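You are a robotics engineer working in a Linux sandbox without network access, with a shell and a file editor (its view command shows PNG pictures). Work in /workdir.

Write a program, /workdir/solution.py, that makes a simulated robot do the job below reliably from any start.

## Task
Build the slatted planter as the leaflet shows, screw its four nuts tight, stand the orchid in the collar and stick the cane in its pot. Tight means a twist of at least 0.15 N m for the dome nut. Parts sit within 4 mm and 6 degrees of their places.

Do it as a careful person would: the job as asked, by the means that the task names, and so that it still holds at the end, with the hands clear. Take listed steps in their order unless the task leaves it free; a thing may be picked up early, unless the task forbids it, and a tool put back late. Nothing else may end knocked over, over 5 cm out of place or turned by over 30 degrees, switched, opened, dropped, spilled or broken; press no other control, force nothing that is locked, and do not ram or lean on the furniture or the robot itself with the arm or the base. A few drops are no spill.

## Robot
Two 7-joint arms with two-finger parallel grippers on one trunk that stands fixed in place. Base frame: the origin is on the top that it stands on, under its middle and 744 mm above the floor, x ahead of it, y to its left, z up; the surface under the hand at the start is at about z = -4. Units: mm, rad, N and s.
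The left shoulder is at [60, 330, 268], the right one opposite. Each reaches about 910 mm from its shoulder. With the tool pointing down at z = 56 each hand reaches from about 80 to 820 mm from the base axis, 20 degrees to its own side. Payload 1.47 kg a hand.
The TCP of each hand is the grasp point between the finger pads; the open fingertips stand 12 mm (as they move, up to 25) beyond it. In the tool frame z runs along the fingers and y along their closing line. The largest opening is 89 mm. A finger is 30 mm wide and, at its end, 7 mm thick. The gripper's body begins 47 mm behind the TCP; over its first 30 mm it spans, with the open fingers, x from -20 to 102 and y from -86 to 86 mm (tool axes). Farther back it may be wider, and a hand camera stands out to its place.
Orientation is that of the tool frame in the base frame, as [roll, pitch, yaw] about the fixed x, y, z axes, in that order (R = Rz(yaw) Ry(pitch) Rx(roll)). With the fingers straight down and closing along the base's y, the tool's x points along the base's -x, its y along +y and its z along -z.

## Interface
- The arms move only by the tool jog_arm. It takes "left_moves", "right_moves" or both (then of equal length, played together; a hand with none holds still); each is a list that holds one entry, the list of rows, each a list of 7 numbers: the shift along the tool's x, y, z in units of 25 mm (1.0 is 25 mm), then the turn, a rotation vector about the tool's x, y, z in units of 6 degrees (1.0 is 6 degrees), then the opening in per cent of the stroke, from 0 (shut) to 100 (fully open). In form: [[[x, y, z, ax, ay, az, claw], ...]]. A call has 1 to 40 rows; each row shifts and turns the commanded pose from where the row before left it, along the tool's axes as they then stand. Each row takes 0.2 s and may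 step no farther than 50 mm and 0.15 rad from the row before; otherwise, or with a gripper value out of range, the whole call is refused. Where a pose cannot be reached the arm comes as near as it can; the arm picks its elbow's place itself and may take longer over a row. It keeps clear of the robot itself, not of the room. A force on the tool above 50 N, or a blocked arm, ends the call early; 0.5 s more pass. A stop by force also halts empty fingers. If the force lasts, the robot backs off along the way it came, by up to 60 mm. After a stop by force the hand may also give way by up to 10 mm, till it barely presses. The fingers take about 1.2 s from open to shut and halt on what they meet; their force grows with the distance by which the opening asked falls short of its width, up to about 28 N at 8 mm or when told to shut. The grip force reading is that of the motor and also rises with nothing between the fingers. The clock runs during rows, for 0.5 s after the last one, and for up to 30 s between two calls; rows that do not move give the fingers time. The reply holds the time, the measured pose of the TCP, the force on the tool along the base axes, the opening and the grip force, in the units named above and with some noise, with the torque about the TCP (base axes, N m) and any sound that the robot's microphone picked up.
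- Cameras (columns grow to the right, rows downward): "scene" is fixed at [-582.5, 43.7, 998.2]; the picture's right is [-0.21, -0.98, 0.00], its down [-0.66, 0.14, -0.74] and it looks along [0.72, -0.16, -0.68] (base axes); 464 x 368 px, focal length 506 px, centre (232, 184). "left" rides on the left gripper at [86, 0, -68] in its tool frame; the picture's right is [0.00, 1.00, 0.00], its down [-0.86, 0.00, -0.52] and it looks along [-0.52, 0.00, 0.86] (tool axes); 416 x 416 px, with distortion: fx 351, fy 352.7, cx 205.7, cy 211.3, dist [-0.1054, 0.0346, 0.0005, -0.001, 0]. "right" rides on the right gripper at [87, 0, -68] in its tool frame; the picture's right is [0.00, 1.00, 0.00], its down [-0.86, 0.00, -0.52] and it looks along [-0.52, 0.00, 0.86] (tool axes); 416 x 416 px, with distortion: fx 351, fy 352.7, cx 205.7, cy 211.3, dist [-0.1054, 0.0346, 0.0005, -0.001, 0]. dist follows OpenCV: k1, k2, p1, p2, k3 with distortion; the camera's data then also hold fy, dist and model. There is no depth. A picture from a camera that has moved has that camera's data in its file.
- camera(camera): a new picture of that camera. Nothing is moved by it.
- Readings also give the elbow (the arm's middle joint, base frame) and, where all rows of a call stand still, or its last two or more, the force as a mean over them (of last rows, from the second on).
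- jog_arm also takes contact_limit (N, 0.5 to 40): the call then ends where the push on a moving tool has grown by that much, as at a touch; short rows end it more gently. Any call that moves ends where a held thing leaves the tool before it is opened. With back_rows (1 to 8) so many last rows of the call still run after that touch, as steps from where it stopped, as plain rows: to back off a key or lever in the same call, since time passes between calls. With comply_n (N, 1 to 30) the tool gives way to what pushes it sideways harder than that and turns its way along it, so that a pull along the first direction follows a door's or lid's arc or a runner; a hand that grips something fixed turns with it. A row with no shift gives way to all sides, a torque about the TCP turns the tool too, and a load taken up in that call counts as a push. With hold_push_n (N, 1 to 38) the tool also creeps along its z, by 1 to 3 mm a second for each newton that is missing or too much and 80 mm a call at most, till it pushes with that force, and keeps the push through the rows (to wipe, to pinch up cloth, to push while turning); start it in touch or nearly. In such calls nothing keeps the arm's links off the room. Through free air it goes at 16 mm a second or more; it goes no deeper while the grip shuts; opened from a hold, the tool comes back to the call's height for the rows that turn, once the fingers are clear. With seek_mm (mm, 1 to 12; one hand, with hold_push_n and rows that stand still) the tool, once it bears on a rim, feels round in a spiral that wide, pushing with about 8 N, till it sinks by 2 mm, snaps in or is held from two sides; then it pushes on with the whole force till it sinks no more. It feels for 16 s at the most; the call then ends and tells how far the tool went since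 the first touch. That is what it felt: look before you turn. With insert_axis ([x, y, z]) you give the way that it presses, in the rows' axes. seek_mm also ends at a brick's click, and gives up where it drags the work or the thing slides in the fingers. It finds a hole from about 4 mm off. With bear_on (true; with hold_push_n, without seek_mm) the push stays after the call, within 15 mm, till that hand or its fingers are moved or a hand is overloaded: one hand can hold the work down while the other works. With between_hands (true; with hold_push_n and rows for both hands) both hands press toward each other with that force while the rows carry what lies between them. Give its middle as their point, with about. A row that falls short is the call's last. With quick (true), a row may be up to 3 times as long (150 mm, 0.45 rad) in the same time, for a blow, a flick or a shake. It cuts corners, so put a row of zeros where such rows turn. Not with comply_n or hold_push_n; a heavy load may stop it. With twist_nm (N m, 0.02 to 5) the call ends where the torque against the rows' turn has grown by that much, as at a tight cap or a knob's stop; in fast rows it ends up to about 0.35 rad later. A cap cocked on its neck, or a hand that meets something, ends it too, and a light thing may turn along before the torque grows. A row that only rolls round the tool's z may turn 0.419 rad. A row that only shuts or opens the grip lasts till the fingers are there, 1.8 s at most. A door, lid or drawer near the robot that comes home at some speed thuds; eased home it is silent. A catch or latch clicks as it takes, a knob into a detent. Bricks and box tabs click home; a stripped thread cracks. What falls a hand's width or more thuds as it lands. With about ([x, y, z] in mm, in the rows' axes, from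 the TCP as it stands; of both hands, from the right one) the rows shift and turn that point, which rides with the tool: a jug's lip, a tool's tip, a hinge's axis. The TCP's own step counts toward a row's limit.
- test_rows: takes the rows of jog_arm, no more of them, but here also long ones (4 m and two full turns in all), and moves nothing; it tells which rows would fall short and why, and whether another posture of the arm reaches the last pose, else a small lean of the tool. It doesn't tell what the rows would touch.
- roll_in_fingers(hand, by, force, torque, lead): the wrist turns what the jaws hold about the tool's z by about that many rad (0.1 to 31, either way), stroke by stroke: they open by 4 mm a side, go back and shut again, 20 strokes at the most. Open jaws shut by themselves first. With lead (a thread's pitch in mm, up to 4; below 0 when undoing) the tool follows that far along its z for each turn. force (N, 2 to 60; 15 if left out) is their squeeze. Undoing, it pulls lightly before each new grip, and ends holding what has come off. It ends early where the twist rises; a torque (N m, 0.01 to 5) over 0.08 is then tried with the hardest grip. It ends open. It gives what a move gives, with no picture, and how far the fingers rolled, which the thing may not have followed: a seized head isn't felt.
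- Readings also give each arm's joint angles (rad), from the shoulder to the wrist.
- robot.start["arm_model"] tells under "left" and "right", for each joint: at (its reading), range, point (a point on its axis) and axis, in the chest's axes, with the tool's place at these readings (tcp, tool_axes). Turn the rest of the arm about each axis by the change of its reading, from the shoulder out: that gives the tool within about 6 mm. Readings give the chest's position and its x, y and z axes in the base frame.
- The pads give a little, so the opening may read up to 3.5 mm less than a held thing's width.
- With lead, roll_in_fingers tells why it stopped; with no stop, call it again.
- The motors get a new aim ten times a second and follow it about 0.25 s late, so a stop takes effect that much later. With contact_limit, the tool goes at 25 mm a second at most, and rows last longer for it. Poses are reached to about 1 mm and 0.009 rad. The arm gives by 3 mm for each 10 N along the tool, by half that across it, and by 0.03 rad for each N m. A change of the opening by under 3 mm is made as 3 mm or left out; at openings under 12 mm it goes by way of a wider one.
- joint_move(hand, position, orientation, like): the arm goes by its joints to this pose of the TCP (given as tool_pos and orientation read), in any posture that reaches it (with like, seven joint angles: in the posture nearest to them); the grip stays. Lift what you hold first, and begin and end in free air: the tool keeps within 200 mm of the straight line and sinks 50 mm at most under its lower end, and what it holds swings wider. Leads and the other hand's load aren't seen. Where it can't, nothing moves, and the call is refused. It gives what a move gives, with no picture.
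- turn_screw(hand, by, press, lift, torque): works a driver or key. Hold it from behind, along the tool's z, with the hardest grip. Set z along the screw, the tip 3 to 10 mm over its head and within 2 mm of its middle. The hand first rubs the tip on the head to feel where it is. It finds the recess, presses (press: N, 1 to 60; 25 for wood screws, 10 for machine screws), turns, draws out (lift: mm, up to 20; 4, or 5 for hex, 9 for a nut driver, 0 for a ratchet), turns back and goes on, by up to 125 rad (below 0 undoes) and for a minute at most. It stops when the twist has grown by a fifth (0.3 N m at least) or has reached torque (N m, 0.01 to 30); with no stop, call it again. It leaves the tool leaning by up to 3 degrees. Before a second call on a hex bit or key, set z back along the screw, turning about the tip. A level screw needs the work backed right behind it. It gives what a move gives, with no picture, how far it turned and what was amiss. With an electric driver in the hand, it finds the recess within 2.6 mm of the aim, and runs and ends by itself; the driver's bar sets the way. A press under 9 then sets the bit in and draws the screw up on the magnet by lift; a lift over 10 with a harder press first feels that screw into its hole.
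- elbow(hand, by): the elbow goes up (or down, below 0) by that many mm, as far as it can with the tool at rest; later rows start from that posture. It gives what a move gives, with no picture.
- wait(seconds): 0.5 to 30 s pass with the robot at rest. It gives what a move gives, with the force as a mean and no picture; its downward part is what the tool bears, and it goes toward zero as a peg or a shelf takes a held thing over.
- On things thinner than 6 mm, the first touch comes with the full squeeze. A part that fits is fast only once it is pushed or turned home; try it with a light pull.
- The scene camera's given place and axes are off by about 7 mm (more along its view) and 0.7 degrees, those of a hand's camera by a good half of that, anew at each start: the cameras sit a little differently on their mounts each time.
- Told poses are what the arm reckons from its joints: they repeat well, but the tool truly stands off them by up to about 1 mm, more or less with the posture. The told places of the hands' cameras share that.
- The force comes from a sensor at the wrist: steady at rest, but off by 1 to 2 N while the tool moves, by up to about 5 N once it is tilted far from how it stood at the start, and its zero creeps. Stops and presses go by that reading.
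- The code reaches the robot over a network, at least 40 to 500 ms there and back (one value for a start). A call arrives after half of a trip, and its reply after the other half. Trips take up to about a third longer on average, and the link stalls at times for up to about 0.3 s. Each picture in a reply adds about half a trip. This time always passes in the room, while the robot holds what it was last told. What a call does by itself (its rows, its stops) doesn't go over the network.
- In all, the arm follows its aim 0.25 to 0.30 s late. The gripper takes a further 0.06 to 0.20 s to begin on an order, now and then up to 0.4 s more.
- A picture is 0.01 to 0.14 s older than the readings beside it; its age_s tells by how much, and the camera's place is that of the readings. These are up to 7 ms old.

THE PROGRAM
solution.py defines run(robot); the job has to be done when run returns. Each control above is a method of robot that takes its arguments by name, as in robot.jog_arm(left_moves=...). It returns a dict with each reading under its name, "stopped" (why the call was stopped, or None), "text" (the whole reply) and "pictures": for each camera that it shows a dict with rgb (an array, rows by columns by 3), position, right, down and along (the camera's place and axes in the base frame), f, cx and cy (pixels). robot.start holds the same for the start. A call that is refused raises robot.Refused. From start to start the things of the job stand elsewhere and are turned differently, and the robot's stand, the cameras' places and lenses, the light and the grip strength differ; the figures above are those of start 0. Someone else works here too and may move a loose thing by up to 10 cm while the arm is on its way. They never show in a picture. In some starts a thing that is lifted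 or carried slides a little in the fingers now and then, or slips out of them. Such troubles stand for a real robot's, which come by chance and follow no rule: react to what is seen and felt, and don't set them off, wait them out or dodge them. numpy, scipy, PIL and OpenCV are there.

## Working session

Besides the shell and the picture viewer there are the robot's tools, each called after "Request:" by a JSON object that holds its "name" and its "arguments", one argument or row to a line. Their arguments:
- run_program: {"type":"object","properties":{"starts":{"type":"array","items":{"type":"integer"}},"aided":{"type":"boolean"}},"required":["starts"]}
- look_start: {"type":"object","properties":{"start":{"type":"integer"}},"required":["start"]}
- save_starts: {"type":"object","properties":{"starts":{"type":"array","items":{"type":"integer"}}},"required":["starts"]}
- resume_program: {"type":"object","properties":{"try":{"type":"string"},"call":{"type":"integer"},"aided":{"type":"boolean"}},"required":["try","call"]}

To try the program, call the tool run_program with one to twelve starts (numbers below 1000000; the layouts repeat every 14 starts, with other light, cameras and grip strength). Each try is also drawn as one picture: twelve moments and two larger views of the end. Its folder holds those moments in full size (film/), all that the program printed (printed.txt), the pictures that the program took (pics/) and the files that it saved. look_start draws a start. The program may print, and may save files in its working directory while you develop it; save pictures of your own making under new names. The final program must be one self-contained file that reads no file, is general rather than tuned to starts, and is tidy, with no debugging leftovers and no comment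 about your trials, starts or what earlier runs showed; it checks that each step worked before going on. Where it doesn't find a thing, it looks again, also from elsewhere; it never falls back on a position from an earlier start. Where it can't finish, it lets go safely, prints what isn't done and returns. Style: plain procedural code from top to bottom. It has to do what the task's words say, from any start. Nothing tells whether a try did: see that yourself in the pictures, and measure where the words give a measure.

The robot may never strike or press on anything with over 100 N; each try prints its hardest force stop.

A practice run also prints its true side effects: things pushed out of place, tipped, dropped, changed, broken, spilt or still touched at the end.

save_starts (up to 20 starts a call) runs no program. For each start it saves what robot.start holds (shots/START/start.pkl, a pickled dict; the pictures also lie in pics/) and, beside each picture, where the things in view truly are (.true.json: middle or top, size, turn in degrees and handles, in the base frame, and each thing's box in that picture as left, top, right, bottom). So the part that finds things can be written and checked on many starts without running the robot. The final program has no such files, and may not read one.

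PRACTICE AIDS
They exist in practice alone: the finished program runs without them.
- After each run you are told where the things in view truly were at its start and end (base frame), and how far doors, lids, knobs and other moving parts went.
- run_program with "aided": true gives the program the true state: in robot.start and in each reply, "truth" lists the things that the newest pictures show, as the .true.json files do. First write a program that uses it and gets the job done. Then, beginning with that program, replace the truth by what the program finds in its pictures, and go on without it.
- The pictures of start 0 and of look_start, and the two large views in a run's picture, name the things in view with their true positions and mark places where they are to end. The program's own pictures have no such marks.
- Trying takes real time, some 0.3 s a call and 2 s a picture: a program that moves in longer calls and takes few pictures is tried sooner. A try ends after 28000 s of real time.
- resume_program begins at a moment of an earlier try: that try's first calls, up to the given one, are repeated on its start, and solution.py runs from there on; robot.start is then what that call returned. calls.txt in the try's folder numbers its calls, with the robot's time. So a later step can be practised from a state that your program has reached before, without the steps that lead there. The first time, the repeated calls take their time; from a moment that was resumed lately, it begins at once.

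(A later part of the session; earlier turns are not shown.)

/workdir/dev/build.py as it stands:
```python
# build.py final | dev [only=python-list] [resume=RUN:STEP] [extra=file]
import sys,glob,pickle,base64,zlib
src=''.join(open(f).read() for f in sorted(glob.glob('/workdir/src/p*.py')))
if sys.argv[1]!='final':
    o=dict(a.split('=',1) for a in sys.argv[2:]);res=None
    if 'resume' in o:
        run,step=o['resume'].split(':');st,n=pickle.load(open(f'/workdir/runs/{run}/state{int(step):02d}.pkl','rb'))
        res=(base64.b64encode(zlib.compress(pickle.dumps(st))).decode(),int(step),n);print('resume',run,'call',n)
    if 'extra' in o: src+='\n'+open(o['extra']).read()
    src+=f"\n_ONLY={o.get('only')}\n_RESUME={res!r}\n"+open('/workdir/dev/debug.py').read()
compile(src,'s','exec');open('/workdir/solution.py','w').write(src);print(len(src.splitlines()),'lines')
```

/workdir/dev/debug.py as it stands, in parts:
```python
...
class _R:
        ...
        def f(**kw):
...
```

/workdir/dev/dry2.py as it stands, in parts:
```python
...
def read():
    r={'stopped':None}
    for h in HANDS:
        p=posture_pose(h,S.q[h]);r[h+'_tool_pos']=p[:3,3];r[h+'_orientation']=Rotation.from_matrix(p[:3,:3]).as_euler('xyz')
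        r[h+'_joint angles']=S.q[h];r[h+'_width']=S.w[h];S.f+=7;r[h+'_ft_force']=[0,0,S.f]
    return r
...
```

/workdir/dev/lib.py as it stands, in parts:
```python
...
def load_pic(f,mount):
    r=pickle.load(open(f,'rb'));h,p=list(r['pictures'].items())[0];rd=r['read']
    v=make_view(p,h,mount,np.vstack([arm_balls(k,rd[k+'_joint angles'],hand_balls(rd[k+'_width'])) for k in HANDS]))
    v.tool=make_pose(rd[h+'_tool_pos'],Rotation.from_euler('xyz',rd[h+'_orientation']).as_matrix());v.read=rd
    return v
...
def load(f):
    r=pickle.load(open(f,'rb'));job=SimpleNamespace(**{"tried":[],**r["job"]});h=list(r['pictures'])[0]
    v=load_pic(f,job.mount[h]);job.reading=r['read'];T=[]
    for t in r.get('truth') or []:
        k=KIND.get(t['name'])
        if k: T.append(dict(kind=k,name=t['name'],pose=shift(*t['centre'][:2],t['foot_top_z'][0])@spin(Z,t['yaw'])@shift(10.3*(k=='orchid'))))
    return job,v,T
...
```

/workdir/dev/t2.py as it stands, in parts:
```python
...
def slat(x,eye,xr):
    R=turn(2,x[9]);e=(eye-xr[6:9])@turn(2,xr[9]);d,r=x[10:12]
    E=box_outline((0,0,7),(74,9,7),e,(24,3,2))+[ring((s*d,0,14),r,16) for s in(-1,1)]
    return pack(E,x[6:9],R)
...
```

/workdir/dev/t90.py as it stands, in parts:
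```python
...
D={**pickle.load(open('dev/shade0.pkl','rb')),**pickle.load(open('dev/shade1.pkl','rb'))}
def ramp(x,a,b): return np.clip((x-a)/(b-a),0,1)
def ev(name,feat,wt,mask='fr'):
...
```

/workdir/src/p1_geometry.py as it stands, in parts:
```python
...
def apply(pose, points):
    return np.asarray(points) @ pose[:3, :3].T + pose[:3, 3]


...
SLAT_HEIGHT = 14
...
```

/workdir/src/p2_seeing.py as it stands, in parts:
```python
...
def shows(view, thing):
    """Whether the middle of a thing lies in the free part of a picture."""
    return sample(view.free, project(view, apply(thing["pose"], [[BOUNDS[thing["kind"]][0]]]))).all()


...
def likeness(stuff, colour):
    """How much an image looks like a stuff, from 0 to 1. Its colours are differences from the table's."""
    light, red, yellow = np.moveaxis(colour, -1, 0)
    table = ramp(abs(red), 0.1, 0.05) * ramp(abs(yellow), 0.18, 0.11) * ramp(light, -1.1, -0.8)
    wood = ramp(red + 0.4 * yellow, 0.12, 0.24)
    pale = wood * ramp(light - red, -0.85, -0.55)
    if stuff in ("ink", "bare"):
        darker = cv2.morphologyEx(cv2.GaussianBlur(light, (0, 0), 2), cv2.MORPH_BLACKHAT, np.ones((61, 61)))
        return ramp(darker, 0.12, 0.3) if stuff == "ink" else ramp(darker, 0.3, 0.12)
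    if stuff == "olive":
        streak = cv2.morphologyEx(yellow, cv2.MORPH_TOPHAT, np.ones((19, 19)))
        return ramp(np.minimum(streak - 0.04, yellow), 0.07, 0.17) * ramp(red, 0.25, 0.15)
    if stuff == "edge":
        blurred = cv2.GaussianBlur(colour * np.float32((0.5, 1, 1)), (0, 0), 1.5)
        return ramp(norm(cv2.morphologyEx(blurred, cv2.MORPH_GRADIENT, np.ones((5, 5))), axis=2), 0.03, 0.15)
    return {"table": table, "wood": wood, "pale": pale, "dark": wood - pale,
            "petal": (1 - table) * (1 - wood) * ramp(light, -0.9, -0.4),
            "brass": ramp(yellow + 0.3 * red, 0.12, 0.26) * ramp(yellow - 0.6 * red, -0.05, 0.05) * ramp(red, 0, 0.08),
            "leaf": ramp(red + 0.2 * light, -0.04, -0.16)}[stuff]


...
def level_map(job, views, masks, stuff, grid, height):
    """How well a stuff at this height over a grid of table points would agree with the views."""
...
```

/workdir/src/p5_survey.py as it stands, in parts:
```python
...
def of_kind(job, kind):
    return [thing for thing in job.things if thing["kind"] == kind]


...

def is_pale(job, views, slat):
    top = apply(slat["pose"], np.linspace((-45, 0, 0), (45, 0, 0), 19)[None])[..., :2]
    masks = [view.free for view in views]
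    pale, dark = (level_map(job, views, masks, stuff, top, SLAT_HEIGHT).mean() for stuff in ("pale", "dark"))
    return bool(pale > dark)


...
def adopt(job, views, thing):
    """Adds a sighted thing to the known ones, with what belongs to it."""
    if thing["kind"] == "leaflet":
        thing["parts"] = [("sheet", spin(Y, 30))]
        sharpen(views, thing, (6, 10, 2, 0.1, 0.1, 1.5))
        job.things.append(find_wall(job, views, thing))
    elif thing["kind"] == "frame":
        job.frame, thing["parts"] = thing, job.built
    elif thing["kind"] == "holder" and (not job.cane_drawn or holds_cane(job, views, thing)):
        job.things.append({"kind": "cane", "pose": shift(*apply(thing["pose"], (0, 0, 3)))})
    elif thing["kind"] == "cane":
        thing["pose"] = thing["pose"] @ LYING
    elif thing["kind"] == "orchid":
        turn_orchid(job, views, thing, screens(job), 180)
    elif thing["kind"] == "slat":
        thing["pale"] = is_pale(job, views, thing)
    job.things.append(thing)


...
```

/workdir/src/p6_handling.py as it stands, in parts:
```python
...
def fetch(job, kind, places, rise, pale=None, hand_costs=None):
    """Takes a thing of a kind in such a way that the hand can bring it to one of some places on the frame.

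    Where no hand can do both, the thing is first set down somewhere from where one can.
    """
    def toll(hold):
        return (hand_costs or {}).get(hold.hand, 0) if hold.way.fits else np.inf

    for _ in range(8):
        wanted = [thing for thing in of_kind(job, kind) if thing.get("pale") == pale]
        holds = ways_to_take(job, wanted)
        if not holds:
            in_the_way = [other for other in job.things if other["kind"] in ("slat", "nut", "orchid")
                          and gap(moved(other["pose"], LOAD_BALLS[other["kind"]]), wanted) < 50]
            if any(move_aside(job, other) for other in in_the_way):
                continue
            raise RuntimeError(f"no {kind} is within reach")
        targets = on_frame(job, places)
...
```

```bash
cd /workdir; sed -i "s/^def ramp/D={k:v for k,v in D.items() if all(s['rows'] for s in v)};print(len(D))\ndef ramp/" dev/t90.py; python3 dev/t90.py
```

```text
68
old 
  palemin 0.34:030/84 0.44:015/15 0.47:026/57 0.52:025/43 0.52:023/43 med 0.97 
  darkmax 0.04:030/83 -0.09:026/58 -0.13:030/81 -0.15:015/24 -0.16:023/41 med -0.79 
  gap 0.96:030/83 0.97:015/15 1.08:026/58 1.11:015/24 1.12:030/81
l-r fr 0 
  palemin -0.64:030/84 -0.62:025/43 -0.61:023/43 -0.59:023/52 -0.57:030/132 med -0.34 
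  darkmax -0.69:030/83 -0.71:026/58 -0.72:030/81 -0.72:015/24 -0.72:023/41 med -0.89 
  gap 0.36:020/35 0.39:030/132 0.39:026/63 0.40:023/47 0.40:015/19
l fr 0 
  palemin -0.21:025/43 -0.20:023/43 -0.17:030/84 -0.16:030/132 -0.15:023/52 med 0.03 
  darkmax -0.33:030/81 -0.33:026/58 -0.36:023/41 -0.36:025/41 -0.36:023/45 med -0.53 
  gap 0.48:015/15 0.48:026/57 0.48:026/55 0.49:030/132 0.49:020/35
l-r fr 4 
  palemin -0.70:030/84 -0.60:023/43 -0.60:025/43 -0.58:023/52 -0.57:030/132 med -0.33 
  darkmax -0.70:030/83 -0.71:023/45 -0.72:025/45 -0.72:030/81 -0.74:026/58 med -0.91 
  gap 0.45:026/63 0.45:023/48 0.45:020/35 0.47:020/27 0.47:030/132
l fr 4 
  palemin -0.22:030/84 -0.18:023/43 -0.18:025/43 -0.16:030/132 -0.14:023/52 med 0.06 
  darkmax -0.32:030/81 -0.34:026/58 -0.34:023/45 -0.35:020/39 -0.35:025/45 med -0.54 
  gap 0.50:023/48 0.52:026/58 0.53:023/44 0.53:026/62 0.53:020/35
l-r un 0 
  palemin -0.64:030/84 -0.58:023/52 -0.57:030/132 -0.56:023/43 -0.55:025/43 med -0.33 
  darkmax -0.69:030/83 -0.71:026/58 -0.72:030/81 -0.72:015/24 -0.72:023/41 med -0.89 
  gap 0.37:020/35 0.39:030/132 0.39:026/63 0.40:015/21 0.43:026/55
l un 0 
  palemin -0.17:030/84 -0.16:030/132 -0.15:023/43 -0.15:025/43 -0.15:023/52 med 0.06 
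  darkmax -0.33:030/81 -0.33:026/58 -0.36:023/41 -0.36:025/41 -0.36:023/45 med -0.53 
  gap 0.48:026/55 0.49:030/132 0.49:023/44 0.50:020/35 0.51:030/86
l-r un 4 
  palemin -0.70:030/84 -0.60:023/43 -0.60:025/43 -0.57:023/52 -0.57:030/132 med -0.33 
  darkmax -0.70:030/83 -0.71:023/45 -0.72:025/45 -0.72:030/81 -0.74:026/58 med -0.91 
  gap 0.45:026/63 0.45:023/48 0.46:020/35 0.47:020/27 0.47:030/132
l un 4 
  palemin -0.22:030/84 -0.18:023/43 -0.18:025/43 -0.16:030/132 -0.14:023/52 med 0.06 
  darkmax -0.32:030/81 -0.34:026/58 -0.34:023/45 -0.35:020/39 -0.35:025/45 med -0.54 
  gap 0.50:023/48 0.52:026/58 0.53:023/44 0.53:026/62 0.53:030/132
```

```bash
cd /workdir; cat > dev/t91.py <<'E'
exec(open('dev/t90.py').read().split("def ev")[0])
for s in D['030_start84']:
    print(s['pos'],s['pale'],s['name'],' '.join('%s%d:%.2f/%.2f(%.1f)'%(r['h'][0],r['n'],*np.median(r['c'][r['fr']],0)[:2],r['fr'].mean()) for r in s['rows']))
print([(k,s['pos']) for k,v in D.items() for s in v if s['name'] and ('pale' in s['name'])!=s['pale']])
print([(k,sum(s['pale'] for s in v),len(v)) for k,v in D.items() if sum(s['pale'] for s in v)!=4 or len(v)!=10])
E
python3 dev/t91.py; grep -n -E "sightings slat|^STEP|^Trouble|calibrate" runs/030_start84/printed.txt | cut -c1-260 | head -30
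```

```text
68
[487. 111.] False dark slat l4:-0.97/0.48(1.0) l6:-1.01/0.48(1.0) l8:-1.06/0.48(1.0) l10:-1.03/0.46(0.9) l12:-0.96/0.46(0.7) l14:-1.00/0.49(1.0) r24:-1.01/0.50(1.0) r26:-0.98/0.53(1.0) l31:-0.92/0.47(1.0) l35:-0.88/0.48(1.0) r48:-1.00/0.53(1.0) r56:-1.03/0.55(1.0)
[280. 111.] False dark slat l4:-0.69/0.47(0.2) l6:-0.79/0.46(1.0) l8:-0.82/0.45(1.0) l10:-0.82/0.46(1.0) l12:-0.80/0.45(1.0) l14:-0.76/0.46(0.7) r22:-0.86/0.50(1.0) r24:-0.85/0.47(1.0) l29:-0.71/0.44(1.0) l31:-0.71/0.47(0.2) l35:-0.66/0.45(1.0) l39:-0.70/0.50(0.3) r48:-0.86/0.48(1.0) r54:-1.01/0.51(0.5) r56:-0.81/0.54(0.3)
[ 340. -267.] True pale slat l12:-0.19/0.43(1.0) l14:-0.15/0.44(1.0) r16:-0.04/0.46(0.6) r18:-0.16/0.48(1.0) r20:-0.24/0.48(1.0) r22:-0.20/0.47(1.0) r24:-0.17/0.49(1.0) r26:-0.08/0.49(0.9) l29:-0.15/0.43(1.0) l31:-0.14/0.43(1.0) l33:-0.18/0.44(1.0) l35:-0.07/0.42(1.0) l37:-0.11/0.42(1.0) l39:-0.14/0.44(1.0) l41:-0.10/0.43(1.0) r46:-0.29/0.47(1.0) r48:-0.10/0.49(1.0) r50:-0.26/0.51(1.0) r52:-0.27/0.50(1.0) r54:-0.17/0.50(1.0) r56:-0.17/0.50(1.0) r58:-0.11/0.49(1.0)
[ 316. -222.] True pale slat l10:-0.16/0.39(0.1) l12:-0.21/0.44(1.0) l14:-0.15/0.44(1.0) r16:-0.14/0.49(0.1) r18:-0.15/0.49(1.0) r20:-0.23/0.49(1.0) r22:-0.23/0.48(1.0) r24:-0.20/0.49(1.0) r26:-0.11/0.49(1.0) l29:-0.19/0.45(1.0) l31:-0.16/0.45(1.0) l33:-0.19/0.45(1.0) l35:-0.14/0.45(1.0) l37:-0.15/0.44(1.0) l39:-0.15/0.45(1.0) l41:-0.15/0.45(1.0) r46:-0.25/0.49(1.0) r48:-0.12/0.49(1.0) r50:-0.21/0.49(1.0) r52:-0.23/0.49(1.0) r54:-0.18/0.49(1.0) r56:-0.18/0.50(1.0) r58:-0.16/0.50(1.0)
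[364.  27.] False dark slat l4:-0.77/0.46(1.0) l6:-0.79/0.45(0.9) l8:-0.80/0.44(1.0) l10:-0.78/0.43(1.0) l12:-0.79/0.44(1.0) l14:-0.80/0.46(1.0) r22:-0.86/0.46(1.0) r24:-0.87/0.48(1.0) r26:-0.82/0.50(1.0) l29:-0.75/0.42(1.0) l31:-0.83/0.46(1.0) l33:-0.77/0.47(1.0) l35:-0.74/0.45(1.0) l37:-0.71/0.44(1.0) l39:-0.78/0.47(1.0) l41:-0.83/0.45(1.0) r46:-0.84/0.47(1.0) r48:-0.92/0.51(1.0) r50:-0.96/0.53(1.0) r52:-0.77/0.50(1.0) r54:-0.87/0.48(1.0) r56:-0.94/0.53(1.0) r58:-0.98/0.51(1.0)
[409. 324.] False dark slat l4:-0.75/0.49(1.0) l6:-0.80/0.46(1.0) l8:-0.81/0.43(1.0) l10:-0.82/0.45(1.0) r24:-0.80/0.45(1.0) r48:-0.77/0.37(1.0)
[172. 237.] False dark slat l6:-0.86/0.42(0.6) l8:-0.91/0.43(1.0) l10:-0.92/0.43(1.0) l12:-0.94/0.42(0.5) r22:-0.97/0.47(0.7) r24:-0.91/0.46(1.0) l29:-0.73/0.31(1.0) r48:-0.82/0.38(0.4)
[ 208. -459.] False pale slat l12:-0.17/0.37(1.0) l14:-0.12/0.39(0.1) r18:-0.22/0.49(1.0) r20:-0.31/0.49(1.0) r22:-0.25/0.50(1.0) l33:-0.03/0.33(1.0) r46:-0.15/0.40(0.1) r58:0.02/0.43(1.0)
[ 151. -171.] False dark slat l10:-0.80/0.39(1.0) l12:-0.76/0.38(1.0) r20:-0.94/0.47(1.0) r22:-0.95/0.46(1.0) r24:-0.87/0.47(1.0) l29:-0.67/0.32(1.0) l33:-0.86/0.41(0.4) l37:-0.76/0.43(1.0) l39:-0.86/0.44(0.2) r46:-0.96/0.42(1.0) r52:-0.88/0.45(0.1) r54:-0.85/0.50(0.2) r58:-0.88/0.48(0.4)
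[ 214. -369.] True pale slat l12:-0.16/0.42(1.0) l14:-0.11/0.43(0.8) r18:-0.14/0.48(1.0) r20:-0.25/0.47(1.0) r22:-0.21/0.47(1.0) r24:-0.09/0.48(1.0) l33:-0.03/0.40(1.0) l37:-0.16/0.45(0.4) r46:-0.24/0.47(1.0) r52:-0.22/0.48(0.6) r58:-0.03/0.47(1.0)
[('030_start84', array([ 208., -459.]))]
[('030_start84', 3, 10)]
1:STEP 0 finding the parts call 0 real 0s
109:  calibrate left [ 2.38 -3.41 10.99] [ 0.08 -0.08  0.14] frame (374.8 -109.5 -10.8 h83.9 t0.0) [8.6s]
156:  calibrate right [ 0.57 -5.17 -3.81] [-0.42  0.04 -0.22] frame (374.3 -107.0 -9.7 h84.2 t0.0) [8.5s]
172:  sightings slat 0.91(487,111,93) 0.90(280,111,165) 0.87(340,-267,3) 0.86(316,-222,0) 0.85(364,27,9) 0.83(409,324,9) 0.78(172,237,174) 0.77(208,-459,171) 0.77(151,-171,99) 0.76(214,-369,3) 0.36(223,-228,6) [4.9s]
175:STEP 1 a slat of layer 1 call 58 real 389s
226:STEP 2 a slat of layer 1 call 83 real 496s
266:STEP 3 a slat of layer 2 call 103 real 555s
310:STEP 4 a slat of layer 2 call 126 real 631s
350:STEP 5 a slat of layer 3 call 146 real 674s
390:STEP 6 a slat of layer 3 call 166 real 726s
446:STEP 7 a slat of layer 4 call 193 real 785s
505:STEP 8 a slat of layer 4 call 222 real 849s
506:Trouble with a slat of layer 4: no slat is within reach
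611:STEP 8 a slat of layer 4 call 281 real 1034s
612:Trouble with a slat of layer 4: no slat is within reach
827:STEP 8 a slat of layer 4 call 398 real 1584s
828:Trouble with a slat of layer 4: no slat is within reach
914:STEP 8 a slat of layer 4 call 447 real 1679s
915:Trouble with a slat of layer 4: no slat is within reach
996:STEP 8 a slat of layer 4 call 494 real 1765s
997:Trouble with a slat of layer 4: no slat is within reach
```

```bash
cd /workdir; cat dev/ed.py; grep -n "cane_drawn" src/*.py; python3 - <<'E'
exec(open('/workdir/dev/ed.py').read())
def rep(f,a,b):
    s=open(f).read();assert s.count(a)==1,(f,a,s.count(a));open(f,'w').write(s.replace(a,b))
rep('src/p5_survey.py','''def is_pale(job, views, slat):
    top = apply(slat["pose"], np.linspace((-45, 0, 0), (45, 0, 0), 19)[None])[..., :2]
    masks = [view.free for view in views]
    pale, dark = (level_map(job, views, masks, stuff, top, SLAT_HEIGHT).mean() for stuff in ("pale", "dark"))
    return bool(pale > dark)
''','''def shade_of(job, views, slat):
    top = apply(slat["pose"], np.linspace((-45, 0, 0), (45, 0, 0), 19)[None])[..., :2]
    return np.median(level_map(job, views, [view.free for view in views], "light", top, SLAT_HEIGHT))


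def is_pale(job, slat):
    """Whether a slat is more like the paler or the darker ones of all that have been seen."""
    shades = np.array(job.shades)
    middle = (shades.min() + shades.max()) / 2
    return slat["shade"] > (np.median(shades[shades <= middle]) + np.median(shades[shades >= middle])) / 2
''')
rep('src/p5_survey.py','''        thing["pale"] = is_pale(job, views, thing)
''','''        thing["shade"] = shade_of(job, views, thing)
        job.shades.append(thing["shade"])
''')
rep('src/p2_seeing.py','''"pale": pale, "dark": wood - pale,
''','''"pale": pale, "dark": wood - pale, "light": ramp(light, -1.5, 0.5),
''')
rep('src/p6_handling.py','if thing.get("pale") == pale]','if pale is None or is_pale(job, thing) == pale]')
E
sed -n 320,398p src/p7_job.py
```

```text
def sub(f,a,b,n=1):
    s=open(f).read();assert s.count(a)>=1,(f,a);open(f,'w').write(s.replace(a,b) if n==0 else s.replace(a,b,n))
def between(f,a,b,new):
    s=open(f).read();i=s.index(a);j=s.index(b,i) if b else len(s);open(f,'w').write(s[:i]+new+s[j:])
P1,P2,P3,P4,P5,P6,P7=[f'/workdir/src/{n}.py' for n in 'p1_geometry p2_seeing p3_fitting p4_moving p5_survey p6_handling p7_job'.split()]
src/p5_survey.py:95:    elif thing["kind"] == "holder" and (not job.cane_drawn or holds_cane(job, views, thing)):
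src/p6_handling.py:218:    job.cane_drawn |= thing["kind"] == "cane"
src/p7_job.py:360:                          frame=None, hold=None, cane_drawn=False, parked=set(), tried=[],
    confirm(job, let_go(job))


def stick_cane(job):
    """Sticks the cane into the hole in the middle of the pot."""
    places = [job.built[-1][1] @ shift(z=SOIL_TOP - HOLE_DEPTH) @ spin(Z, degrees) for degrees in range(0, 360, 30)]
    fetch(job, "cane", places, HOLE_DEPTH + 125)
    put_in(job, places, HOLE_DEPTH)
    confirm(job, let_go(job))


# ---------------------------------------------------------------- the whole job

def empty_hands(job):
    """Puts down what a hand still carries and draws both hands back from the work."""
    if job.hold and holds_on(job) and not job.hold.in_place:
        thing, pose = job.hold.thing, held_thing(job)["pose"]
        raised = [moved(shift(z=height) @ pose, LOAD_BALLS[thing["kind"]]) for height in range(0, 130, 10)]
        if draw_out(job, 10 * np.argmax(gap(np.array(raised), obstacles(job)) > 12)):
            set_down(job, [levelled(thing["pose"]), *free_spots(job, thing)[:60:3]])
    job.hold = None
    for hand in HANDS:
        if gap(moved(tool_pose(job, hand), carried_balls(job, hand)), obstacles(job)) < 12:
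            if opening(job, hand) > 5:
                set_fingers(job, hand, opening(job, hand) + 12 * (job.claw[hand] == 0))
            withdraw(job, hand)


def recover(job):
    """After a mishap: frees the hands, finds the parts anew and stands up those that have toppled."""
    busy = min(HANDS, key=lambda hand: job.aim[hand][Z, 3])
    place = job.aim[busy][:2, 3]
    empty_hands(job)
    take_stock(job, place)
    for thing in [thing for thing in job.things if thing.get("fallen")]:
        stand_up(job, thing)


def begin(robot):
    job = SimpleNamespace(robot=robot, reading=robot.start, table=-4.0, table_colour={}, things=[], built=[],
                          frame=None, hold=None, cane_drawn=False, parked=set(), tried=[],
                          mount={hand: np.zeros(6) for hand in HANDS}, claw=dict.fromkeys(HANDS, 100))
    job.aim = {hand: tool_pose(job, hand) for hand in HANDS}
    job.lookouts = {hand: job.aim[hand][:2, 3] for hand in HANDS}
    return job


def list_steps():
    steps = [("finding the parts", survey, ())]
    steps += [(f"a slat of layer {layer + 1}", lay_slat, (layer, side)) for layer in range(5) for side in (-1, 1)]
    steps += [("a nut", fit_nut, (rod,)) for rod in RODS]
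    return steps + [("the orchid", stand_orchid, ()), ("the cane", stick_cane, ())]


def attempt(job, name, step, arguments):
    """Tries a step a few times. Tells whether it worked."""
    for count in range(5):
        try:
            if count and name != "finding the parts":
                recover(job)
            step(job, *arguments)
            return True
        except (RuntimeError, job.robot.Refused) as trouble:
            print(f"Trouble with {name}: {trouble}")
    return False


def run(robot):
    job = begin(robot)
    steps = list_steps()
    while steps and attempt(job, *steps[0]):
        steps.pop(0)
    try:
        empty_hands(job)
        for hand in HANDS:
            park(job, hand)
    except (RuntimeError, robot.Refused) as trouble:
        print(f"Trouble with clearing the hands: {trouble}")
    print("Not done: " + ", ".join(name for name, _, _ in steps) if steps else "The planter is finished.")
```

```bash
cd /workdir; sed -i 's/parked=set(), tried=\[\],/parked=set(), tried=[], shades=[],/' src/p7_job.py; cat > dev/t92.py <<'E'
exec(open('/workdir/dev/lib.py').read())
D={**pickle.load(open('dev/shade0.pkl','rb')),**pickle.load(open('dev/shade1.pkl','rb'))}
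for run in sorted(D)[int(sys.argv[1])::2]:
    if not all(s['rows'] for s in D[run]): continue
    st,n=pickle.load(open(f'runs/{run}/state01.pkl','rb'));job=SimpleNamespace(**st)
    slats=of_kind(job,'slat');views=[]
    for f in sorted(glob.glob(f'runs/{run}/v*.pkl')):
        if int(f[-8:-4])>n: break
        h=list(pickle.load(open(f,'rb'))['pictures'])[0];views.append(load_pic(f,job.mount[h]))
    truth=np.array([('pale' in s['name']) if s['name'] else s['pale'] for s in D[run]])
    use=views[:12]+views[26:]
    for s in slats: s['shade']=shade_of(job,use,s)
    job.shades=[s['shade'] for s in slats];sh=np.array(job.shades)*2-1.5
    ok=[is_pale(job,s) for s in slats]==list(truth)
    th=(np.median(sh[truth])+np.median(sh[~truth]))/2
    bad=tot=0
    for v in views[:12]:
        for s,t in zip(slats,truth):
            if shows(v,s): tot+=1;bad+=is_pale(job,dict(shade=shade_of(job,[v],s)))!=t
    print(run,ok,'margin %.2f %.2f'%(sh[truth].min()-th,th-sh[~truth].max()),'single',bad,tot)
E
python3 dev/t92.py 0 > /tmp/a0 2>&1 & python3 dev/t92.py 1 > /tmp/a1 2>&1; wait; cat /tmp/a0 /tmp/a1 | wc -l; grep -c True /tmp/a0 /tmp/a1; cat /tmp/a0 /tmp/a1 | sort -k4 -n | head -4;  cat /tmp/a0 /tmp/a1 | sort -k5 -n | head -4; cat /tmp/a0 /tmp/a1 | awk '{b+=$7;t+=$8}END{print b,t}'
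```

```text
68
/tmp/a0:34
/tmp/a1:34
023_start45 True margin 0.24 0.29 single 0 64
020_start35 True margin 0.25 0.22 single 0 47
020_start39 True margin 0.25 0.26 single 0 65
025_start40 True margin 0.25 0.29 single 1 61
030_start132 True margin 0.34 0.18 single 1 54
020_start27 True margin 0.32 0.21 single 0 66
015_start14 True margin 0.30 0.22 single 1 60
020_start35 True margin 0.25 0.22 single 0 47
22 4035
```

```bash
cd /workdir; cp -r src src_bak9; python3 dev/build.py final; cp solution.py solution_031.py; wc solution.py; awk 'length>120' solution.py; python3 -m pyflakes solution.py 2>&1 | head; python3 - <<'E'
import ast,re,collections
s=open('/workdir/solution.py').read();t=ast.parse(s)
c=collections.Counter(n.id for n in ast.walk(t) if isinstance(n,ast.Name) and isinstance(n.ctx,ast.Load))
for n in t.body:
    names=[n.name] if isinstance(n,ast.FunctionDef) else [x.id for a in getattr(n,'targets',[]) for x in ast.walk(a) if isinstance(x,ast.Name)]
    for k in names:
        if not c[k]: print('unused',k)
E
grep -n -E "open\(|pickle|truth|print\(" solution.py; head -30 solution.py; df -h /workdir | tail -1
```

```text
1955 lines
 1955 12485 94064 solution.py
python3.13: No module named pyflakes
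unused run
1940:            print(f"Trouble with {name}: {trouble}")
1954:        print(f"Trouble with clearing the hands: {trouble}")
1955:    print("Not done: " + ", ".join(name for name, _, _ in steps) if steps else "The planter is finished.")
"""Builds the slatted planter, screws its nuts tight and puts in the orchid and its cane.

Lengths are in mm. A pose is a 4 x 4 matrix, in the base frame unless its name says otherwise.
A thing is a dict with a kind and a pose, whose origin is the middle of the thing's underside.
The frame also has parts: the kind of each thing that is fitted to it, with its place on it.
An arm, as a thing to keep clear of, has balls (x, y, z, radius) in place of a pose.
"""
from itertools import product
from types import SimpleNamespace

import cv2
import numpy as np
from numpy.linalg import inv, norm
from scipy.sparse.csgraph import dijkstra
from scipy.spatial.distance import cdist
from scipy.spatial.transform import Rotation

HANDS = ("left", "right")
OTHER = {"left": "right", "right": "left"}
X, Y, Z = 0, 1, 2


# ---------------------------------------------------------------- poses

def wrap(angle):
    return (angle + np.pi) % (2 * np.pi) - np.pi


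def ramp(value, low, high):
    return np.clip((value - low) / (high - low), 0, 1)
/dev/vda        252G  9.1G   73G  12% /
```

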